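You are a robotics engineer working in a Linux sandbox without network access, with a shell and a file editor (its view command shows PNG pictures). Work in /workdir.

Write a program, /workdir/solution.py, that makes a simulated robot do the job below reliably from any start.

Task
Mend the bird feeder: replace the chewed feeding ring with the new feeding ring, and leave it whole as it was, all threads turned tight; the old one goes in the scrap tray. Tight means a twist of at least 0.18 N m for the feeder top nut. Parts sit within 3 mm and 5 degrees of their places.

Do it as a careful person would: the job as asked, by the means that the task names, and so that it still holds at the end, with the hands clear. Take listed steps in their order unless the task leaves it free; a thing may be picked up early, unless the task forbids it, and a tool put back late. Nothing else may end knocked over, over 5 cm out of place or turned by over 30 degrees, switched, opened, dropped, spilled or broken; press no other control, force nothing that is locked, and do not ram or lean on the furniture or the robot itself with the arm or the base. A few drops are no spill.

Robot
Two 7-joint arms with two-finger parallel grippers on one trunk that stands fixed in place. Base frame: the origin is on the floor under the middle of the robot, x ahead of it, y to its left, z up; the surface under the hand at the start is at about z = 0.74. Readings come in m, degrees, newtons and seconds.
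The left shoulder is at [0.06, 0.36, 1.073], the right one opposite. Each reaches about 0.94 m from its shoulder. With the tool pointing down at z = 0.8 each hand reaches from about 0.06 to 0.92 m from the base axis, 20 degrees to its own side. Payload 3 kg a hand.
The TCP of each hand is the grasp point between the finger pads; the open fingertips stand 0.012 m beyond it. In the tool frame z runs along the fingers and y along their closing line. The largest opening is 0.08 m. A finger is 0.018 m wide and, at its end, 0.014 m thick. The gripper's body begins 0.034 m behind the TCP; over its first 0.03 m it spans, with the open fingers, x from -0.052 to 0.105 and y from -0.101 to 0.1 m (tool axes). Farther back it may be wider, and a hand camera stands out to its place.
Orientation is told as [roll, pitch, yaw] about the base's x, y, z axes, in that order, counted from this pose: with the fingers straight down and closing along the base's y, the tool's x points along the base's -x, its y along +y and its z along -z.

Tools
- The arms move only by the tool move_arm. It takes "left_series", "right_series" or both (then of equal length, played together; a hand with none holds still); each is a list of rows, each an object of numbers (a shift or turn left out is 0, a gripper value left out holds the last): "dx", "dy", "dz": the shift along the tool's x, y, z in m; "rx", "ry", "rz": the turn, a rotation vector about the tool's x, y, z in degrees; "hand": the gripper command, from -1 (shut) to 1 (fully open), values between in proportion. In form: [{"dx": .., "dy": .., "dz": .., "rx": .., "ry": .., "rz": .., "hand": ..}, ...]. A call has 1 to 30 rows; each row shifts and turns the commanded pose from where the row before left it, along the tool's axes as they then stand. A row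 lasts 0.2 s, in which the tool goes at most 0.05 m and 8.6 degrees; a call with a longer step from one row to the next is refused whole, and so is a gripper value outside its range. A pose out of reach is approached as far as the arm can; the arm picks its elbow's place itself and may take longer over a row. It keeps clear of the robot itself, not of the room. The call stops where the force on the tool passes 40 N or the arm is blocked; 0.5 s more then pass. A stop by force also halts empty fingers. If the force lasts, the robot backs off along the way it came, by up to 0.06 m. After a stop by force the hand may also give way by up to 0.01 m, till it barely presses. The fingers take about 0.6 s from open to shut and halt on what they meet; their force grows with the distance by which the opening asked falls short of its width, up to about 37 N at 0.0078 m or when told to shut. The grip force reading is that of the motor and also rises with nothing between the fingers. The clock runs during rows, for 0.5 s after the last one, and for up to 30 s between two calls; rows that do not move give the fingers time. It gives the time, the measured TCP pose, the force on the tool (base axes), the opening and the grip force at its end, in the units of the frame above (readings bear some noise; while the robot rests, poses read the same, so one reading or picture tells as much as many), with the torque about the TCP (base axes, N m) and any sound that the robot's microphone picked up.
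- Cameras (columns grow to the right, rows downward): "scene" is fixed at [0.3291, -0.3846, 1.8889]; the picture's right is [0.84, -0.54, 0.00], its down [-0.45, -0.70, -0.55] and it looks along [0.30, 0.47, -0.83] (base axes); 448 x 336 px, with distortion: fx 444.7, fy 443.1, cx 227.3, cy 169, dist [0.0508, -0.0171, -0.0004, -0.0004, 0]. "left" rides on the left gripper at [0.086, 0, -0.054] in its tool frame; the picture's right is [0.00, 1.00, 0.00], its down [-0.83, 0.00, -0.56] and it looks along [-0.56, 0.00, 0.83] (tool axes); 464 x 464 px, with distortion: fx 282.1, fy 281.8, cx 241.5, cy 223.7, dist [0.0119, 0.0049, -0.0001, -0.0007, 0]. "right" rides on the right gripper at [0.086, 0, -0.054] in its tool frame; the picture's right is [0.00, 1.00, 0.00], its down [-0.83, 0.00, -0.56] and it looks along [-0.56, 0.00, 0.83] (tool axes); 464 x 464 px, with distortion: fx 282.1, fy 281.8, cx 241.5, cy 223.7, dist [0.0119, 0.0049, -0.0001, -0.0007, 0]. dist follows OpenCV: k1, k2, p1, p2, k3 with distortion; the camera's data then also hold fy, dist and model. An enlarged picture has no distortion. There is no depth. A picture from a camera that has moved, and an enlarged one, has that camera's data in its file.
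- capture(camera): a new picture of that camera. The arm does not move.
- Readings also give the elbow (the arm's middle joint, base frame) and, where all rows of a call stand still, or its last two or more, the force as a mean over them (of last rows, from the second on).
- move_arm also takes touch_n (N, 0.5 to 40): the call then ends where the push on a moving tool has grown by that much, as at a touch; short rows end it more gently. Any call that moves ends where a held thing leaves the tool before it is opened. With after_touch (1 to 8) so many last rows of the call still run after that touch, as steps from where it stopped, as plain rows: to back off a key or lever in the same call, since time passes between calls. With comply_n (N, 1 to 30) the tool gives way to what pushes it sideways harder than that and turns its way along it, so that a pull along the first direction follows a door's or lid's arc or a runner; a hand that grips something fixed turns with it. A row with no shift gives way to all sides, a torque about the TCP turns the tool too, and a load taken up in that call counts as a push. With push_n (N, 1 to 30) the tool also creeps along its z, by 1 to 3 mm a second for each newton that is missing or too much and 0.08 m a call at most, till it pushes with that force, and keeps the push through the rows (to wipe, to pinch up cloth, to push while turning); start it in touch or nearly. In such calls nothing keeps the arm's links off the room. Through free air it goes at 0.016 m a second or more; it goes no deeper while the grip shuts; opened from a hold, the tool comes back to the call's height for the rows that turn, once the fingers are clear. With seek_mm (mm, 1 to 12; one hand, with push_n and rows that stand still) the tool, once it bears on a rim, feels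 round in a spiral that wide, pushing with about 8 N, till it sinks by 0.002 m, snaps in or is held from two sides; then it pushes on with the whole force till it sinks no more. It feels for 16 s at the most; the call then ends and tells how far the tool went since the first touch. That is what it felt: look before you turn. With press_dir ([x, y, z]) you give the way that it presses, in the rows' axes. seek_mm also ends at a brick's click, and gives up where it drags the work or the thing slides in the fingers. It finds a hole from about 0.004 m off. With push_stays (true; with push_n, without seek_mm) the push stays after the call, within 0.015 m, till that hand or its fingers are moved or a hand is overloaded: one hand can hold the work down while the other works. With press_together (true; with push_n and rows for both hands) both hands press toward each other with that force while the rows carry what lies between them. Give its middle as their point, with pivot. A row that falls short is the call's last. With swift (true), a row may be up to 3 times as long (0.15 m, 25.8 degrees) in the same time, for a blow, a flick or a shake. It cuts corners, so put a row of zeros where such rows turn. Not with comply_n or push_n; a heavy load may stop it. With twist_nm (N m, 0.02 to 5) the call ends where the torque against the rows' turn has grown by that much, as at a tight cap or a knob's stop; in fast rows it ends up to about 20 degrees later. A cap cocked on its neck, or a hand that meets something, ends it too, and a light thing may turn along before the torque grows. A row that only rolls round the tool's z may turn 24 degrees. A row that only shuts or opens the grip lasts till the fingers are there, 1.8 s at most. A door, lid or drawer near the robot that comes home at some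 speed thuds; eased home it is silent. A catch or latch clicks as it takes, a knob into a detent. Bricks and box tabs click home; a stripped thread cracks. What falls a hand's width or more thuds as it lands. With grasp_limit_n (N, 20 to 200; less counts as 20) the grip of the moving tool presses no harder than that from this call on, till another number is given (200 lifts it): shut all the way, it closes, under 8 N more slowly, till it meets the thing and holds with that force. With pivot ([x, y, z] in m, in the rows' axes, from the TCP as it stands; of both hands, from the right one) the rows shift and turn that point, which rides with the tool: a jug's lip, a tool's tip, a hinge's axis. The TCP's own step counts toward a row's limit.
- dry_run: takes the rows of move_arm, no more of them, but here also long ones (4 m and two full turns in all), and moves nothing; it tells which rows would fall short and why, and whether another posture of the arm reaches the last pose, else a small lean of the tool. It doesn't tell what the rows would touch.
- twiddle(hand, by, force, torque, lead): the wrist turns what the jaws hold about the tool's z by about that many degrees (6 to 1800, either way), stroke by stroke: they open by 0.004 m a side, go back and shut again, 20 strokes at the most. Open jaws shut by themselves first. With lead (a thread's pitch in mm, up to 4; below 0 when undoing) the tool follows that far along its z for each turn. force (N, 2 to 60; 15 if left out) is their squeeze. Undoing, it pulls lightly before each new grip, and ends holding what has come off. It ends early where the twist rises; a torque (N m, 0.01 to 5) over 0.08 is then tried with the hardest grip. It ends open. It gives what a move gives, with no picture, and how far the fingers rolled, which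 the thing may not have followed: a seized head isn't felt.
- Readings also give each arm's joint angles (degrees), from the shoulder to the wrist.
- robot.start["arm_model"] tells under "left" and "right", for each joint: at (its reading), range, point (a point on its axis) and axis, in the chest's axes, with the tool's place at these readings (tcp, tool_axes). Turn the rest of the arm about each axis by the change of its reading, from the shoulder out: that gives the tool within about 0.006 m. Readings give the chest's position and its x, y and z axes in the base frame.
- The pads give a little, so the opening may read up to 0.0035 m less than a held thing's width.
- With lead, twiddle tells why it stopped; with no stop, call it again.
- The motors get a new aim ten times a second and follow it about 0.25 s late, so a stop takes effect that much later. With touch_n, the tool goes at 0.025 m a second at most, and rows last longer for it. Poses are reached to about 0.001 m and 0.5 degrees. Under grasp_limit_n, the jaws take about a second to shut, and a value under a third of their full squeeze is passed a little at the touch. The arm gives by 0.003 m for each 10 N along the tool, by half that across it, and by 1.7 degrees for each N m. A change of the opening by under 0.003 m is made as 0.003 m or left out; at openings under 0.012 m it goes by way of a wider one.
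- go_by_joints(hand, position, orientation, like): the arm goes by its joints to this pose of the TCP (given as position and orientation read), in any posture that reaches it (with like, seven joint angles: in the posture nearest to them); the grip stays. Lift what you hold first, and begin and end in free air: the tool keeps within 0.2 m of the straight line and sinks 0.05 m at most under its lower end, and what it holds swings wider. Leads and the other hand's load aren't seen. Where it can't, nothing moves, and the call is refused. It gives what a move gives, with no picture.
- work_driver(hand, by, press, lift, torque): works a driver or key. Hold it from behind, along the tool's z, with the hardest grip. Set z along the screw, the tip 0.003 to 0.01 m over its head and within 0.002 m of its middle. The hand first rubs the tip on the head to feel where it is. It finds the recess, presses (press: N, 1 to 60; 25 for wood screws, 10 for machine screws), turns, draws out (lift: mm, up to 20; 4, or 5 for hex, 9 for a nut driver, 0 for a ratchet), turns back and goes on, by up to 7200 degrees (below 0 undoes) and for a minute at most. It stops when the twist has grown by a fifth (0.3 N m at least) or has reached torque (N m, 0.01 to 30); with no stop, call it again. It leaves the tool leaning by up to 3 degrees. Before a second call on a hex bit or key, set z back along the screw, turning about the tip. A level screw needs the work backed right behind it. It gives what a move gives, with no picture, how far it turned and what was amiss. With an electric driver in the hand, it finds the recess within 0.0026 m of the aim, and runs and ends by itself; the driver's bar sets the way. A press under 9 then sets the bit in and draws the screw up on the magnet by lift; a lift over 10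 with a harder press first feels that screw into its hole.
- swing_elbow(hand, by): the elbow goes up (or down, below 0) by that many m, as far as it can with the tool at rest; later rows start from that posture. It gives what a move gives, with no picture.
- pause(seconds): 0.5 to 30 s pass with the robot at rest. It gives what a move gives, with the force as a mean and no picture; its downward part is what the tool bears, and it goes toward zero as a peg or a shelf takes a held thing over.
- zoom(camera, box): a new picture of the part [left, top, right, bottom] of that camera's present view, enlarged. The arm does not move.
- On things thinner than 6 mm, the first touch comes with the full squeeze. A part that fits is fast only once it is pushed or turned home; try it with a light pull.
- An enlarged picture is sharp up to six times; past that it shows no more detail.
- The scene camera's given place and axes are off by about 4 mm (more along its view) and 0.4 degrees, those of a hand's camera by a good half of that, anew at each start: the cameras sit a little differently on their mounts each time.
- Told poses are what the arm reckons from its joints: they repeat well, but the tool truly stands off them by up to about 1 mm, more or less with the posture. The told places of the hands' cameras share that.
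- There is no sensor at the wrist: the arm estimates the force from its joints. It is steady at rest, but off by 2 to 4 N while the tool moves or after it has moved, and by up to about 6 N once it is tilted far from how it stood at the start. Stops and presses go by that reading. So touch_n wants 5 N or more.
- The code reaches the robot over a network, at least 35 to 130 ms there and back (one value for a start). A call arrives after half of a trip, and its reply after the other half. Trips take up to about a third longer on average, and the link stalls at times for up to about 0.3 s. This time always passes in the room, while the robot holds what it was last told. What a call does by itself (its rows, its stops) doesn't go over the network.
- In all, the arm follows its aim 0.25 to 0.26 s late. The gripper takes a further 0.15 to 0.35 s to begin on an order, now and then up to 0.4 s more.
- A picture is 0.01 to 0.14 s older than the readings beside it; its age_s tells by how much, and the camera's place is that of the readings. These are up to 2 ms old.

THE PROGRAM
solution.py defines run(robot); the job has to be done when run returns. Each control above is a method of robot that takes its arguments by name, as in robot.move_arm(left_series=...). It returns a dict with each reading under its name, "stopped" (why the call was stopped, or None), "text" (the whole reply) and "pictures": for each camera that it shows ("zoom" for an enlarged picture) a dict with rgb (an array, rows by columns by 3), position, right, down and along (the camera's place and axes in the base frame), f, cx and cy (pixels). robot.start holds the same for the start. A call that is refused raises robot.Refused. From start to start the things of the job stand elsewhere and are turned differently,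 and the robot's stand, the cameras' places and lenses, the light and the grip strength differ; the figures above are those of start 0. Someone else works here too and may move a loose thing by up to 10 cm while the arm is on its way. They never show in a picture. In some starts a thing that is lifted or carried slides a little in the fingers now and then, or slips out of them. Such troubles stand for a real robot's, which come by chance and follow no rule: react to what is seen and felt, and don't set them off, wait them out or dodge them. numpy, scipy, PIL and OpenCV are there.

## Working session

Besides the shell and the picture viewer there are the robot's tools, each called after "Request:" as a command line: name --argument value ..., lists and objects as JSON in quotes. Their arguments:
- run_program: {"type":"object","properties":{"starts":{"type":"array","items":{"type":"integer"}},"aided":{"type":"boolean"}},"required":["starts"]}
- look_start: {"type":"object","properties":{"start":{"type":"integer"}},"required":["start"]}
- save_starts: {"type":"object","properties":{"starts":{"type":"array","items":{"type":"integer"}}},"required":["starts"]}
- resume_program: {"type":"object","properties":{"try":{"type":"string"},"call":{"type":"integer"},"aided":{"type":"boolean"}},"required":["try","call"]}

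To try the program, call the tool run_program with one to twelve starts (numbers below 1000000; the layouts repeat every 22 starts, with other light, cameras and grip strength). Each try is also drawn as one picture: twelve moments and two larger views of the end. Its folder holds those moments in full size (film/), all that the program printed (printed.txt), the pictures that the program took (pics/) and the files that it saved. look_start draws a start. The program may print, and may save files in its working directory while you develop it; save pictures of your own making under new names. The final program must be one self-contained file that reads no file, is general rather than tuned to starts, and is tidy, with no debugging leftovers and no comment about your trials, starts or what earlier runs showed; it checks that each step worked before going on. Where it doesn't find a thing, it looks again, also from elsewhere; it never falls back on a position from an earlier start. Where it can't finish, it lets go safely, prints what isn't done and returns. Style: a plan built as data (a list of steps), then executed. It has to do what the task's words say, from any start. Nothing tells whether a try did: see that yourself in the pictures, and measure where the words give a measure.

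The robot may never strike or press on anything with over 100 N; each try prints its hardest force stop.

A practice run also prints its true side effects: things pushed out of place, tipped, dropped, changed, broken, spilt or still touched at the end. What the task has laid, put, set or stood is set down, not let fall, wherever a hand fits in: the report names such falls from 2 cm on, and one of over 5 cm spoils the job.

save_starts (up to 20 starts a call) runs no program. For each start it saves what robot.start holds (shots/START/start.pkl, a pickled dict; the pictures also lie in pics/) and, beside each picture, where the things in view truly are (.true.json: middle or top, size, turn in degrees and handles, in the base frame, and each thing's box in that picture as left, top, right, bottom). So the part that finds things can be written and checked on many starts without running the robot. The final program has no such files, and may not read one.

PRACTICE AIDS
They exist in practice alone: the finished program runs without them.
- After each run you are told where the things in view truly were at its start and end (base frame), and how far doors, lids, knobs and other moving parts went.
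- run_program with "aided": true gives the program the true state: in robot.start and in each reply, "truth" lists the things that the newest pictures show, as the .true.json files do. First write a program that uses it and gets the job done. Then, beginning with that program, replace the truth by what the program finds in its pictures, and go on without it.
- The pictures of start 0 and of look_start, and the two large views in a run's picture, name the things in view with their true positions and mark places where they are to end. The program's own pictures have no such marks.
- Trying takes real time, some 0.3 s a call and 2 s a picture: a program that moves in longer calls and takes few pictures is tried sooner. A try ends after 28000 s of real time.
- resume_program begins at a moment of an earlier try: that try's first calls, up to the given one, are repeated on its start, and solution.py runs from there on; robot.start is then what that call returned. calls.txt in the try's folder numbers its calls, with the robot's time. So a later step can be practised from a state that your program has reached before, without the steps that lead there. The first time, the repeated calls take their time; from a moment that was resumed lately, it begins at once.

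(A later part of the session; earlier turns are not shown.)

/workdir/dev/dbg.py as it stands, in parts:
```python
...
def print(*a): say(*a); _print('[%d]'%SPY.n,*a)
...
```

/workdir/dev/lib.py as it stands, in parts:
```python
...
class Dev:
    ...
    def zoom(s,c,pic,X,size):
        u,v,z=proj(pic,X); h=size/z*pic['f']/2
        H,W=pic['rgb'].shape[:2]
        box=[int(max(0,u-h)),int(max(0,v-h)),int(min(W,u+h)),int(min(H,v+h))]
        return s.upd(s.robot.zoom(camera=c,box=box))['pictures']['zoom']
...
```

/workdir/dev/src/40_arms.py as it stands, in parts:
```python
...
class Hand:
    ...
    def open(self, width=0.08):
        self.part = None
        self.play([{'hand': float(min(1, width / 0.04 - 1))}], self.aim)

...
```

Request:
run_program --starts '[194,195,196,197,198,199,200,201,202,203,204,205]'

```text
start 194: the program ran to its end; ended at 632 s after 369 calls; force stops 0; side effects: none; picture: runs/077_start194/film.png
truly, at the start (base frame, m): bird feeder dish middle [0.684, 0.13, 0.821], turned -159.0 degrees; new feeding ring middle [0.85, 0.2, 0.758], turned -112.0 degrees; seed tube middle [0.684, 0.13, 0.816], turned -159.0 degrees; feeder roof middle [0.684, 0.13, 0.868], turned -159.0 degrees; feeder top nut middle [0.684, 0.13, 0.902], turned -159.0 degrees; chewed feeding ring middle [0.684, 0.13, 0.766], turned -159.0 degrees; feeder scrap top [0.75, -0.18, 0.744], turned -90.0 degrees; scrap tray middle [0.75, -0.18, 0.755], turned -90.0 degrees
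truly, at the end (base frame, m): bird feeder dish middle [0.686, 0.131, 0.821], turned -159.0 degrees; new feeding ring middle [0.686, 0.131, 0.766], turned -68.0 degrees; seed tube middle [0.686, 0.131, 0.816], turned -160.0 degrees; feeder roof middle [0.686, 0.131, 0.868], turned -160.0 degrees; feeder top nut middle [0.686, 0.131, 0.902], turned -81.0 degrees; chewed feeding ring middle [0.75, -0.18, 0.762], turned -150.0 degrees; feeder scrap top [0.75, -0.18, 0.744], turned -90.0 degrees
The feeder is mended and the chewed ring is in the scrap tray.

start 195: the program ran to its end; ended at 727 s after 417 calls; force stops 0; side effects: none; picture: runs/077_start195/film.png
truly, at the start (base frame, m): bird feeder dish middle [0.731, 0.122, 0.821], turned -84.0 degrees; new feeding ring middle [0.79, 0.454, 0.758], turned -84.0 degrees; seed tube middle [0.731, 0.122, 0.816], turned -84.0 degrees; feeder roof middle [0.731, 0.122, 0.868], turned -84.0 degrees; feeder top nut middle [0.731, 0.122, 0.902], turned -84.0 degrees; chewed feeding ring middle [0.731, 0.122, 0.766], turned -84.0 degrees; feeder scrap top [0.7, -0.13, 0.744], turned -90.0 degrees; scrap tray middle [0.7, -0.13, 0.755], turned -90.0 degrees
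truly, at the end (base frame, m): bird feeder dish middle [0.733, 0.122, 0.821], turned -85.0 degrees; new feeding ring middle [0.733, 0.122, 0.766], turned -84.0 degrees; seed tube middle [0.733, 0.123, 0.816], turned -81.0 degrees; tube collar middle [0.733, 0.122, 0.859], turned -86.0 degrees; feeder roof middle [0.733, 0.123, 0.868], turned -107.0 degrees; feeder top nut middle [0.733, 0.122, 0.902], turned -53.0 degrees; chewed feeding ring middle [0.699, -0.13, 0.762], turned -71.0 degrees; feeder scrap top [0.7, -0.13, 0.744], turned -90.0 degrees
Trouble: the new ring slipped out of the fingers.
The feeder is mended and the chewed ring is in the scrap tray.

start 196: the program ran to its end; ended at 646 s after 369 calls; force stops 0; side effects: none; picture: runs/077_start196/film.png
truly, at the start (base frame, m): bird feeder dish middle [0.665, 0.083, 0.821], turned -114.0 degrees; new feeding ring middle [0.775, 0.295, 0.758], turned -99.0 degrees; seed tube middle [0.665, 0.083, 0.816], turned -114.0 degrees; feeder roof middle [0.665, 0.083, 0.868], turned -114.0 degrees; feeder top nut middle [0.665, 0.083, 0.902], turned -114.0 degrees; chewed feeding ring middle [0.665, 0.083, 0.766], turned -114.0 degrees; feeder scrap top [0.65, -0.18, 0.744], turned -90.0 degrees; scrap tray middle [0.65, -0.18, 0.755], turned -90.0 degrees; bird feeder leaflet middle [0.945, 0.178, 0.873], turned -93.0 degrees
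truly, at the end (base frame, m): bird feeder dish middle [0.665, 0.086, 0.821], turned -114.0 degrees; new feeding ring middle [0.665, 0.086, 0.766], turned -115.0 degrees; seed tube middle [0.664, 0.087, 0.816], turned -115.0 degrees; feeder roof middle [0.665, 0.086, 0.868], turned -114.0 degrees; feeder top nut middle [0.665, 0.086, 0.902], turned -81.0 degrees; chewed feeding ring middle [0.65, -0.181, 0.762], turned -82.0 degrees; feeder scrap top [0.65, -0.18, 0.744], turned -90.0 degrees
The feeder is mended and the chewed ring is in the scrap tray.

start 197: the program ran to its end; ended at 656 s after 370 calls; force stops 0; side effects: none; picture: runs/077_start197/film.png
truly, at the start (base frame, m): bird feeder dish middle [0.66, 0.131, 0.821], turned -68.0 degrees; new feeding ring middle [0.576, 0.362, 0.758], turned -79.0 degrees; seed tube middle [0.66, 0.131, 0.816], turned -68.0 degrees; feeder roof middle [0.66, 0.131, 0.868], turned -68.0 degrees; feeder top nut middle [0.66, 0.131, 0.902], turned -68.0 degrees; chewed feeding ring middle [0.66, 0.131, 0.766], turned -68.0 degrees; feeder scrap top [0.75, -0.08, 0.744], turned -90.0 degrees; scrap tray middle [0.75, -0.08, 0.755], turned -90.0 degrees
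truly, at the end (base frame, m): bird feeder dish middle [0.656, 0.132, 0.821], turned -67.0 degrees; new feeding ring middle [0.656, 0.131, 0.766], turned -69.0 degrees; seed tube middle [0.656, 0.131, 0.816], turned -68.0 degrees; feeder roof middle [0.656, 0.132, 0.868], turned -63.0 degrees; feeder top nut middle [0.656, 0.132, 0.902], turned 3.0 degrees; chewed feeding ring middle [0.749, -0.084, 0.762], turned -76.0 degrees; feeder scrap top [0.75, -0.08, 0.744], turned -90.0 degrees
The feeder is mended and the chewed ring is in the scrap tray.

start 198: the program ran to its end; ended at 642 s after 387 calls; force stops 0; side effects: none; picture: runs/077_start198/film.png
truly, at the start (base frame, m): bird feeder dish middle [0.716, 0.303, 0.821], turned -157.0 degrees; new feeding ring middle [0.847, 0.286, 0.758], turned -97.0 degrees; seed tube middle [0.716, 0.303, 0.816], turned -157.0 degrees; feeder roof middle [0.716, 0.303, 0.868], turned -157.0 degrees; feeder top nut middle [0.716, 0.303, 0.902], turned -157.0 degrees; chewed feeding ring middle [0.716, 0.303, 0.766], turned -157.0 degrees; feeder scrap top [0.691, 0.009, 0.744], turned 15.0 degrees; scrap tray middle [0.691, 0.009, 0.755], turned 15.0 degrees
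truly, at the end (base frame, m): bird feeder dish middle [0.719, 0.303, 0.821], turned -158.0 degrees; new feeding ring middle [0.719, 0.303, 0.766], turned -67.0 degrees; seed tube middle [0.719, 0.303, 0.816], turned -159.0 degrees; feeder roof middle [0.719, 0.303, 0.868], turned -148.0 degrees; feeder top nut middle [0.719, 0.303, 0.902], turned -140.0 degrees; chewed feeding ring middle [0.691, 0.008, 0.762], turned 179.0 degrees; feeder scrap top [0.691, 0.009, 0.744], turned 15.0 degrees
The feeder is mended and the chewed ring is in the scrap tray.

start 199: the program ran to its end; ended at 642 s after 380 calls; force stops 0; side effects: none; picture: runs/077_start199/film.png
truly, at the start (base frame, m): bird feeder dish middle [0.718, 0.135, 0.821], turned -45.0 degrees; new feeding ring middle [0.607, 0.166, 0.758], turned -62.0 degrees; seed tube middle [0.718, 0.135, 0.816], turned -45.0 degrees; feeder roof middle [0.718, 0.135, 0.868], turned -45.0 degrees; feeder top nut middle [0.718, 0.135, 0.902], turned -45.0 degrees; chewed feeding ring middle [0.718, 0.135, 0.766], turned -45.0 degrees; feeder scrap top [0.7, -0.23, 0.744], turned -90.0 degrees; scrap tray middle [0.7, -0.23, 0.755], turned -90.0 degrees
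truly, at the end (base frame, m): bird feeder dish middle [0.725, 0.126, 0.821], turned -44.0 degrees; new feeding ring middle [0.726, 0.125, 0.766], turned -135.0 degrees; seed tube middle [0.725, 0.126, 0.816], turned -43.0 degrees; feeder roof middle [0.725, 0.126, 0.868], turned -61.0 degrees; feeder top nut middle [0.725, 0.126, 0.902], turned 47.0 degrees; chewed feeding ring middle [0.699, -0.229, 0.762], turned -53.0 degrees; feeder scrap top [0.7, -0.23, 0.744], turned -90.0 degrees
The feeder is mended and the chewed ring is in the scrap tray.

start 200: the program ran to its end; ended at 703 s after 411 calls; force stops 0; side effects: none; picture: runs/077_start200/film.png
truly, at the start (base frame, m): bird feeder dish middle [0.579, 0.235, 0.821], turned -134.0 degrees; new feeding ring middle [0.594, 0.347, 0.758], turned -106.0 degrees; seed tube middle [0.579, 0.235, 0.816], turned -134.0 degrees; feeder roof middle [0.579, 0.235, 0.868], turned -134.0 degrees; feeder top nut middle [0.579, 0.235, 0.902], turned -134.0 degrees; chewed feeding ring middle [0.579, 0.235, 0.766], turned -134.0 degrees; feeder scrap top [0.65, -0.08, 0.744], turned -90.0 degrees; scrap tray middle [0.65, -0.08, 0.755], turned -90.0 degrees
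truly, at the end (base frame, m): bird feeder dish middle [0.578, 0.233, 0.821], turned -135.0 degrees; new feeding ring middle [0.578, 0.233, 0.766], turned -45.0 degrees; seed tube middle [0.579, 0.233, 0.816], turned -135.0 degrees; feeder roof middle [0.579, 0.233, 0.868], turned -137.0 degrees; feeder top nut middle [0.578, 0.233, 0.902], turned 150.0 degrees; chewed feeding ring middle [0.65, -0.081, 0.762], turned -145.0 degrees; feeder scrap top [0.65, -0.08, 0.744], turned -90.0 degrees; rack end middle [0.454, -0.8, 0.8], turned -90.0 degrees
The feeder is mended and the chewed ring is in the scrap tray.

start 201: the program ran to its end; ended at 629 s after 365 calls; force stops 0; side effects: none; picture: runs/077_start201/film.png
truly, at the start (base frame, m): bird feeder dish middle [0.605, 0.082, 0.821], turned -135.0 degrees; new feeding ring middle [0.796, 0.336, 0.758], turned -100.0 degrees; seed tube middle [0.605, 0.082, 0.816], turned -135.0 degrees; feeder roof middle [0.605, 0.082, 0.868], turned -135.0 degrees; feeder top nut middle [0.605, 0.082, 0.902], turned -135.0 degrees; chewed feeding ring middle [0.605, 0.082, 0.766], turned -135.0 degrees; feeder scrap top [0.7, -0.23, 0.744], turned -90.0 degrees; scrap tray middle [0.7, -0.23, 0.755], turned -90.0 degrees
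truly, at the end (base frame, m): bird feeder dish middle [0.609, 0.073, 0.821], turned -132.0 degrees; new feeding ring middle [0.609, 0.073, 0.766], turned -131.0 degrees; feeder roof middle [0.609, 0.073, 0.868], turned -136.0 degrees; feeder top nut middle [0.609, 0.073, 0.902], turned 177.0 degrees; chewed feeding ring middle [0.7, -0.231, 0.762], turned -117.0 degrees; feeder scrap top [0.7, -0.23, 0.744], turned -90.0 degrees
The feeder is mended and the chewed ring is in the scrap tray.

start 202: the program ran to its end; ended at 772 s after 429 calls; force stops 0; side effects: none; picture: runs/077_start202/film.png
truly, at the start (base frame, m): bird feeder dish middle [0.62, 0.288, 0.821], turned -168.0 degrees; new feeding ring middle [0.645, 0.223, 0.77], turned -121.0 degrees; seed tube middle [0.62, 0.288, 0.816], turned -168.0 degrees; feeder roof middle [0.62, 0.288, 0.868], turned -168.0 degrees; feeder top nut middle [0.62, 0.288, 0.902], turned -168.0 degrees; chewed feeding ring middle [0.62, 0.288, 0.766], turned -168.0 degrees; feeder scrap top [0.65, -0.33, 0.744], turned -90.0 degrees; scrap tray middle [0.65, -0.33, 0.755], turned -90.0 degrees
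truly, at the end (base frame, m): bird feeder dish middle [0.62, 0.284, 0.821], turned -168.0 degrees; new feeding ring middle [0.62, 0.284, 0.766], turned -166.0 degrees; seed tube middle [0.62, 0.284, 0.816], turned -167.0 degrees; feeder roof middle [0.619, 0.284, 0.868], turned -170.0 degrees; feeder top nut middle [0.62, 0.284, 0.902], turned 4.0 degrees; chewed feeding ring middle [0.652, -0.331, 0.762], turned 154.0 degrees; feeder scrap top [0.65, -0.33, 0.744], turned -90.0 degrees
The feeder is mended and the chewed ring is in the scrap tray.

start 203: the program ran to its end; ended at 955 s after 497 calls; force stops 0; side effects: none; picture: runs/077_start203/film.png
truly, at the start (base frame, m): bird feeder dish middle [0.591, 0.268, 0.823], turned -111.0 degrees; new feeding ring middle [0.586, 0.361, 0.766], turned -100.0 degrees; feeder roof middle [0.591, 0.268, 0.87], turned -110.0 degrees; feeder top nut middle [0.591, 0.266, 0.904], turned -111.0 degrees; chewed feeding ring middle [0.59, 0.27, 0.768], turned -110.0 degrees; feeder scrap top [0.65, -0.18, 0.744], turned -90.0 degrees; scrap tray middle [0.65, -0.18, 0.755], turned -90.0 degrees; bird feeder leaflet middle [0.862, 0.041, 0.873], turned -85.0 degrees
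truly, at the end (base frame, m): bird feeder dish middle [0.622, 0.292, 0.821], turned -117.0 degrees; seed tube middle [0.622, 0.292, 0.816], turned -129.0 degrees; feeder roof middle [0.621, 0.291, 0.868], turned -115.0 degrees; feeder top nut middle [0.622, 0.292, 0.902], turned 99.0 degrees; chewed feeding ring middle [0.649, -0.179, 0.762], turned -159.0 degrees; feeder scrap top [0.65, -0.18, 0.744], turned -90.0 degrees
Trouble: the new ring slipped out of the fingers.
The feeder is mended and the chewed ring is in the scrap tray.

start 204: the program ran to its end; ended at 659 s after 382 calls; force stops 0; side effects: none; picture: runs/077_start204/film.png
truly, at the start (base frame, m): bird feeder dish middle [0.483, -0.02, 0.821], turned -128.0 degrees; new feeding ring middle [0.587, 0.307, 0.758], turned -93.0 degrees; feeder roof middle [0.483, -0.02, 0.868], turned -128.0 degrees; feeder top nut middle [0.483, -0.02, 0.902], turned -128.0 degrees; chewed feeding ring middle [0.483, -0.02, 0.766], turned -128.0 degrees; feeder scrap top [0.6, -0.23, 0.744], turned -90.0 degrees; scrap tray middle [0.6, -0.23, 0.755], turned -90.0 degrees; bird feeder leaflet middle [0.882, 0.045, 0.873], turned -86.0 degrees
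truly, at the end (base frame, m): bird feeder dish middle [0.487, -0.026, 0.821], turned -126.0 degrees; new feeding ring middle [0.487, -0.026, 0.766], turned -123.0 degrees; seed tube middle [0.487, -0.026, 0.816], turned -126.0 degrees; feeder roof middle [0.487, -0.026, 0.868], turned -127.0 degrees; feeder top nut middle [0.487, -0.026, 0.902], turned 161.0 degrees; chewed feeding ring middle [0.598, -0.229, 0.762], turned -146.0 degrees; feeder scrap top [0.6, -0.23, 0.744], turned -90.0 degrees
The feeder is mended and the chewed ring is in the scrap tray.

start 205: the program ran to its end; ended at 667 s after 381 calls; force stops 0; side effects: none; picture: runs/077_start205/film.png
truly, at the start (base frame, m): bird feeder dish middle [0.642, 0.253, 0.821], turned -71.0 degrees; new feeding ring middle [0.579, 0.42, 0.758], turned -74.0 degrees; feeder roof middle [0.643, 0.253, 0.868], turned -71.0 degrees; feeder top nut middle [0.642, 0.253, 0.902], turned -71.0 degrees; chewed feeding ring middle [0.642, 0.253, 0.766], turned -71.0 degrees; feeder scrap top [0.75, -0.13, 0.744], turned -90.0 degrees; scrap tray middle [0.75, -0.13, 0.755], turned -90.0 degrees
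truly, at the end (base frame, m): bird feeder dish middle [0.641, 0.252, 0.821], turned -71.0 degrees; new feeding ring middle [0.642, 0.251, 0.766], turned -74.0 degrees; seed tube middle [0.642, 0.252, 0.816], turned -72.0 degrees; feeder roof middle [0.642, 0.252, 0.868], turned -72.0 degrees; feeder top nut middle [0.641, 0.252, 0.902], turned -146.0 degrees; chewed feeding ring middle [0.75, -0.13, 0.762], turned -81.0 degrees; feeder scrap top [0.75, -0.13, 0.744], turned -90.0 degrees
The feeder is mended and the chewed ring is in the scrap tray.
```

View /workdir/runs/077_start203/film.png

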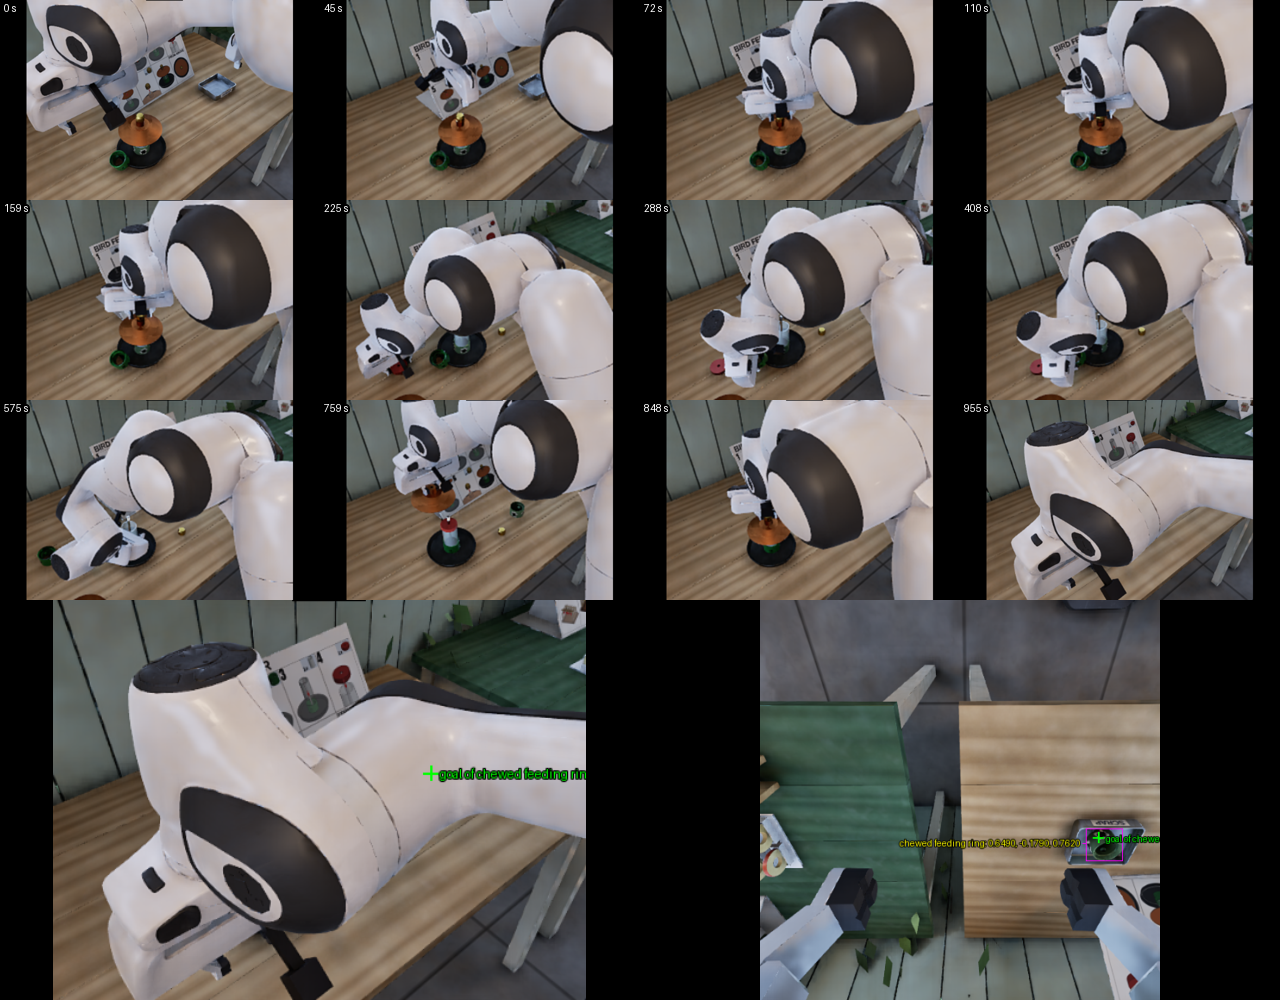

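View /workdir/runs/077_start195/film.png

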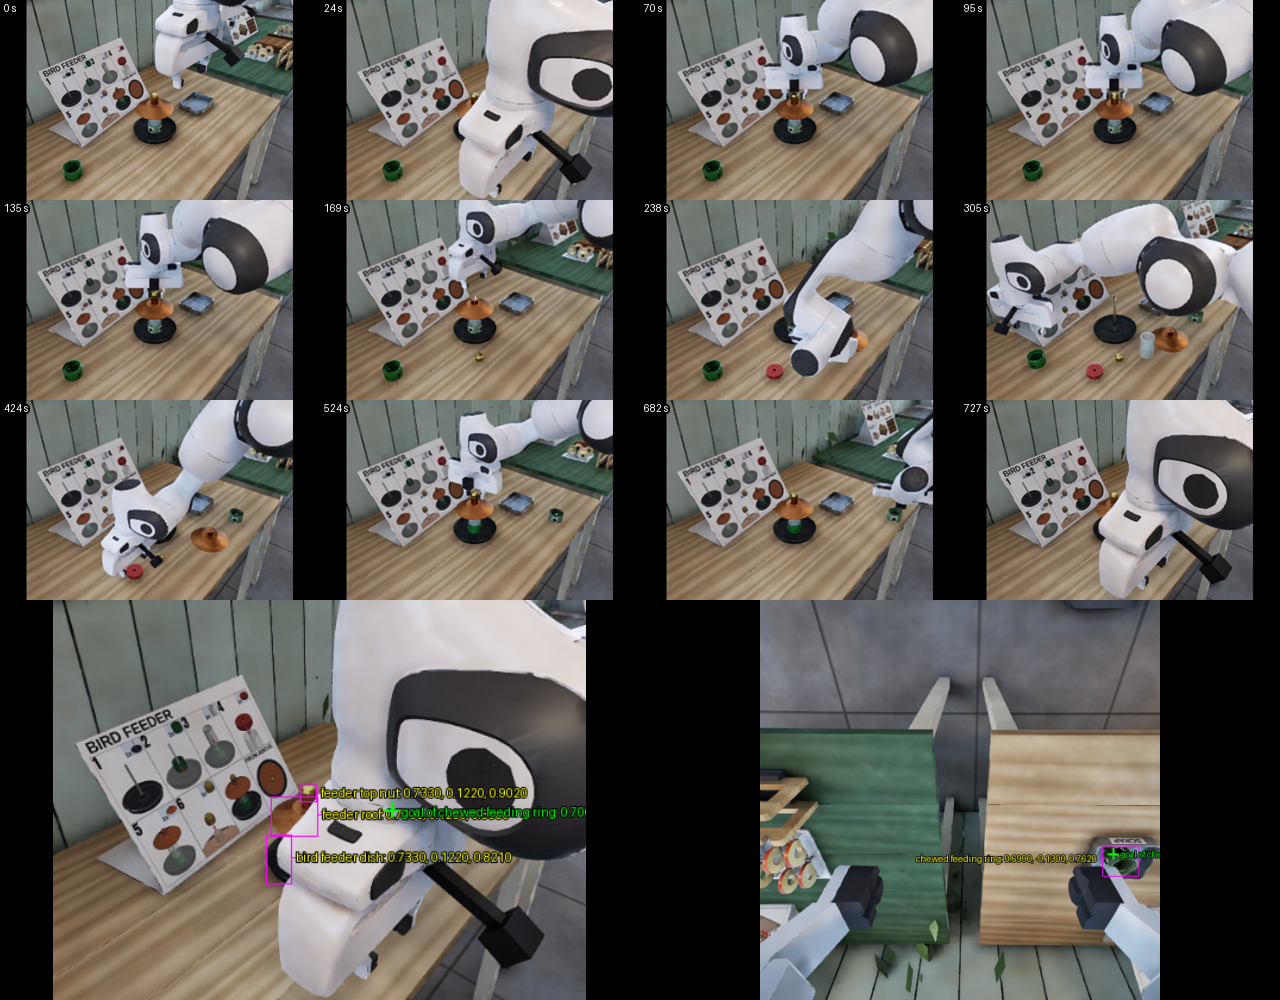

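```bash
cd /workdir; cmp solution.py dev/final_068.py && echo same; ls runs/077_start203 runs/077_start203/film; ls runs/077_start203/pics | grep png | tail -12; cat runs/077_start203/printed.txt; tail -25 runs/077_start203/calls.txt | cut -c1-220
```

```text
same
runs/077_start203:
calls.txt
film
film.png
pics
printed.txt
solution.py

runs/077_start203/film:
00_0s.png
01_45s.png
02_72s.png
03_110s.png
04_159s.png
05_225s.png
06_288s.png
07_408s.png
08_575s.png
09_759s.png
10_848s.png
11_955s.png
519_zoom.png
521_zoom.png
523_zoom.png
525_zoom.png
527_zoom.png
532_zoom.png
534_zoom.png
536_zoom.png
543_zoom.png
546_zoom.png
547_zoom.png
548_zoom.png
Trouble: the new ring slipped out of the fingers.
The feeder is mended and the chewed ring is in the scrap tray.
473 918.4 s move_arm
474 918.4 s zoom
475 928.6 s move_arm
476 928.6 s zoom
477 929.9 s move_arm
478 932.1 s move_arm
479 933.6 s move_arm
480 935.1 s move_arm
481 935.2 s zoom
482 938.0 s move_arm
483 938.0 s zoom
484 939.5 s move_arm
485 939.5 s zoom
486 941.4 s move_arm
487 943.4 s move_arm
488 944.6 s move_arm
489 946.1 s move_arm
490 947.2 s move_arm
491 947.3 s zoom
492 950.4 s move_arm
493 952.5 s move_arm
494 952.6 s zoom
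495 953.0 s zoom
496 953.2 s zoom
497 955.2 s move_arm
```

```bash
cd /workdir; python - <<'E'
import glob
from PIL import Image
fs=sorted(glob.glob('runs/077_start203/pics/*zoom.png'))
sel=fs[-4:]
ims=[Image.open(f).convert('RGB') for f in sel]+[Image.open('runs/077_start203/film/'+n).convert('RGB') for n in ('09_759s.png','10_848s.png')]
W=Image.new('RGB',(1440,960))
for i,im in enumerate(ims):
    im=im.copy(); s=480/max(im.size); im=im.resize((int(im.width*s),int(im.height*s)))
    W.paste(im,((i%3)*480,(i//3)*480))
W.save('dev/check203.png'); print(sel)
E
```

```text
['runs/077_start203/pics/543_zoom.png', 'runs/077_start203/pics/546_zoom.png', 'runs/077_start203/pics/547_zoom.png', 'runs/077_start203/pics/548_zoom.png']
```

View /workdir/dev/check203.png

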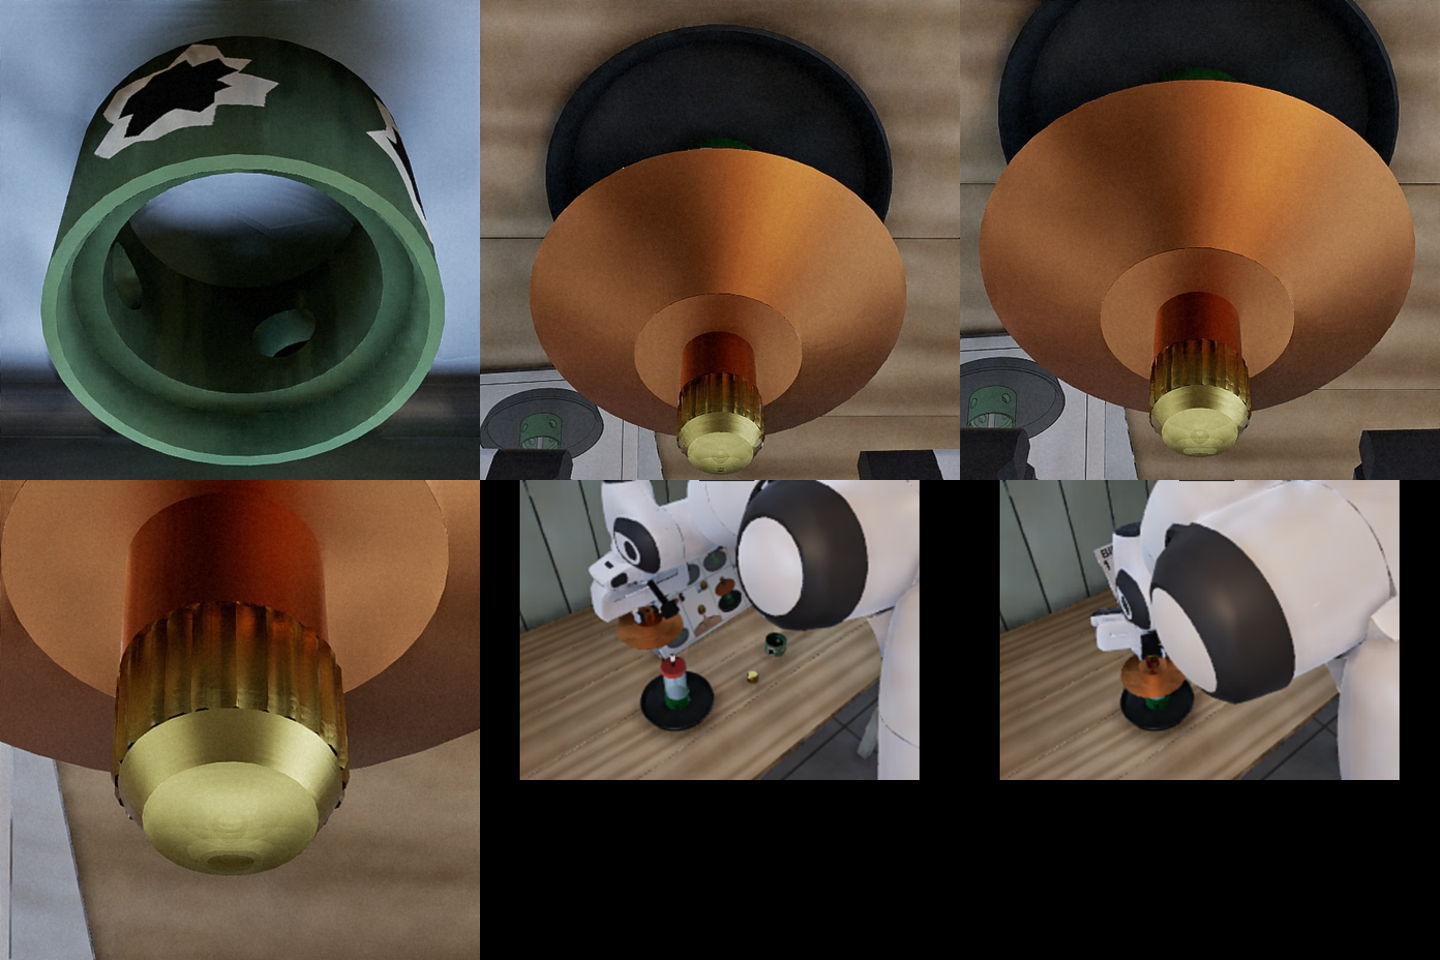

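```bash
cd /workdir; grep -n "#" solution.py | cut -c1-170; grep -n "open(\|pickle\|import \|imwrite\|\.save(" solution.py | grep -v "hand.open\|self.open"; sed -n 1,40p solution.py; sed -n 1900,1980p solution.py
```

```text
28:# ---------------------------------------------------------------- geometry
93:# ---------------------------------------------------------------- the things
120:        yaws = range(0, 180, 10) if self.clear else range(0, 360, 20)   # the clear tube is the same from either end
213:# Height of each part's foot over the foot of the dish when the feeder is whole.
216:WOOD = (1.0, 0.84, 0.66), (1.0, 0.91, 0.77)   # from deep to pale, as red : green : blue, with no colour cast
217:# Hue range in degrees, saturation range, brightness range.
231:# ---------------------------------------------------------------- pictures
390:        shows = view.unhidden(skin, model + others)   # what shows through the tube is tinted, and so left out
489:    tone = np.log(cv2.GaussianBlur(view.rgb, (0, 0), 1.2) + 10)   # brings out the ring's dark inside
545:        # Floor and wall can pass for pale wood, so only full colour counts for the table's extent.
600:# ---------------------------------------------------------------- arms and hands
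667:GIRTH = 0.066   # the room that wrist and forearm need round their middles
888:# ---------------------------------------------------------------- grips
890:# The rod stands too tall for a hand over the rings and the tube, so these are held from the side.
901:# Where along its axis a loose part is taken when its usual grip cannot be had.
942:# ---------------------------------------------------------------- the bench: what is where
946:# From where a part is seen all round: yaws to choose from, tilt, height over the part's middle.
949:# How far a guess may be off, as `fit` takes it.
963:        self.mishaps = (Trouble, robot.Refused, ValueError)   # the last: a picture with nothing to measure in it
968:        self.ports = {'old ring': [], 'new ring': []}   # which way they faced, each time the ring was seen on the dish
969:        self.ring_by_dish = False   # then the new ring may be caught on the rim, and move with the feeder
970:        self.balked = set()         # the parts that would not go onto the rod
971:        self.strained = set()       # (hand, part) where the arm fell short of the part
973:    # -- what is known
1019:    # -- looking
1048:        if shape.clear:   # on its side it is easily matched by the grain of the wood, so only the best spots count
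1090:                if not sightings or len(views) < 20:   # a faint sighting counts only after more rounds
1169:            if pose:   # a part that seems to have slid far has to show the more clearly
1241:    # -- room to move
1297:        if np.linalg.norm(stance.pose.p[:2] - [REST[0], -REST[1] * hand.side]) < 0.25:   # the other hand waits there
1323:                # A part that stays on its side is laid askew, so that it can be taken again from either end.
1357:        if 90 in shape.leans:   # it would roll if it fell, so it is kept well away from the table's edge
1371:# ---------------------------------------------------------------- the work
1373:PITCH, THREAD = 0.00125, 0.007   # the nut's rise in a turn, and from its seat to where it comes free
1374:TWIST = 0.35                     # N m; well over the 0.18 asked for, as the wrist's reading is rough
1375:PRESS = 15                       # N; holds the feeder down on the table against that twist
1376:# Where to try next, from the spot that was measured, when a part does not go in.
1383:    # -- taking and putting down
1589:    # -- the rings
1630:    # -- building up
1686:                if over < 0.0028:   # the feeder may have been dragged along
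1769:    # -- the nut
1889:    # -- the end
2:import contextlib
3:import copy
4:import functools
5:import itertools
6:from collections import namedtuple
7:from operator import itemgetter
9:import cv2
10:import numpy as np
11:from scipy.ndimage import gaussian_filter1d
12:from scipy.spatial.transform import Rotation
863:    def open(self, width=0.08):
"""Mend the bird feeder: strip it, swap the feeding ring, build it up again and tighten the nut."""
import contextlib
import copy
import functools
import itertools
from collections import namedtuple
from operator import itemgetter

import cv2
import numpy as np
from scipy.ndimage import gaussian_filter1d
from scipy.spatial.transform import Rotation

UP = np.array([0.0, 0.0, 1.0])
CIRCLE = np.arange(12) * np.pi / 6
FINGERS_DOWN = np.diag([-1.0, 1.0, -1.0])
first = itemgetter(0)


class Trouble(Exception):
    """A step did not work out."""


class OutOfReach(Trouble):
    """An arm stayed short of where it was sent."""


# ---------------------------------------------------------------- geometry

class Pose(namedtuple('Pose', 'p R')):
    """A rigid frame: its origin and its axes (as columns)."""

    def out(self, points):
        return np.asarray(points) @ self.R.T + self.p

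    def into(self, points):
        return (np.asarray(points) - self.p) @ self.R

    def carry(self, other):
        return Pose(self.out(other.p), self.R @ other.R)
            self.check_seated(name)
        for hand in self.hands:
            self.rest(hand)

    def empty(self, hand):
        """Leave a hand open and drawn back, with what it carried on the table."""
        if hand.part and hand.part not in self.stack:
            grip = GRIPS[hand.part]
            self.put_aside(hand, hand.pose.p, (self.hands[0], grip), (hand, grip))
        elif hand.opening < 0.078:
            hand.open()
            hand.go(hand.aim.standoff, step=0.015)

    def recover(self):
        """Get back to a state from which a step can start over."""
        for hand in self.hands:
            if hand.wound and hand.pose.p[2] > self.level + 0.2:
                self.rest(hand)
            self.empty(hand)
            if hand.lost and hand.lost[0] not in self.stack:
                name, pose = hand.lost
                self.at[name] = upright(*pose.p[:2], self.level)
                self.search(hand, name)
            hand.lost = None

    def put_straight_down(self, hand):
        if hand.part and hand.part not in self.stack:
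            hand.go(hand.aim.shifted(UP * (self.level - hand.pose.p[2])), step=0.005, touch_n=6)
            hand.part = None

    def give_up(self):
        """Put down whatever is held, and draw the hands back."""
        for hand, action in itertools.product(self.hands, (self.empty, self.put_straight_down, self.empty, self.rest)):
            with contextlib.suppress(*self.mishaps):
                action(hand)


PLAN = [
    ('find the things', Job.survey),
    ('check the camera on the feeder', Job.measure_feeder),
    ('unscrew the nut', Job.unscrew),
    ('put the nut aside', Job.park, 'nut'),
    ('take the roof off', Job.park, 'roof'),
    ('take the collar off', Job.park, 'collar'),
    ('get the new ring ready', Job.ready_new_ring),
    ('take the tube off', Job.park, 'tube'),
    ('take the chewed ring off', Job.take_old_ring_off),
    ('put the new ring on', Job.put_new_ring_on),
    ('put the tube on', Job.mount, 'tube'),
    ('put the collar on', Job.put_collar_on),
    ('put the roof on', Job.mount, 'roof'),
    ('screw the nut on tight', Job.screw_on),
    ('put the chewed ring in the scrap tray', Job.scrap_old_ring),
    ('check the feeder', Job.check_whole),
]
TRIES = 8


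def perform(job, step, arguments):
    """Do a step, starting it over after trouble. Gives the last trouble, or None if it worked."""
    trouble = None
    for _ in range(TRIES):
        try:
            if trouble:
                job.recover()
            step(job, *arguments)
            return None
        except job.mishaps as error:
            trouble = error
            print(f'Trouble: {trouble}.')
    return trouble


def run(robot):
    job = Job(robot)
    for index, (title, step, *arguments) in enumerate(PLAN):
        if perform(job, step, arguments):
            job.give_up()
            print('Not done: ' + '; '.join(title for title, *_ in PLAN[index:]) + '.')
            return
    print('The feeder is mended and the chewed ring is in the scrap tray.')
```

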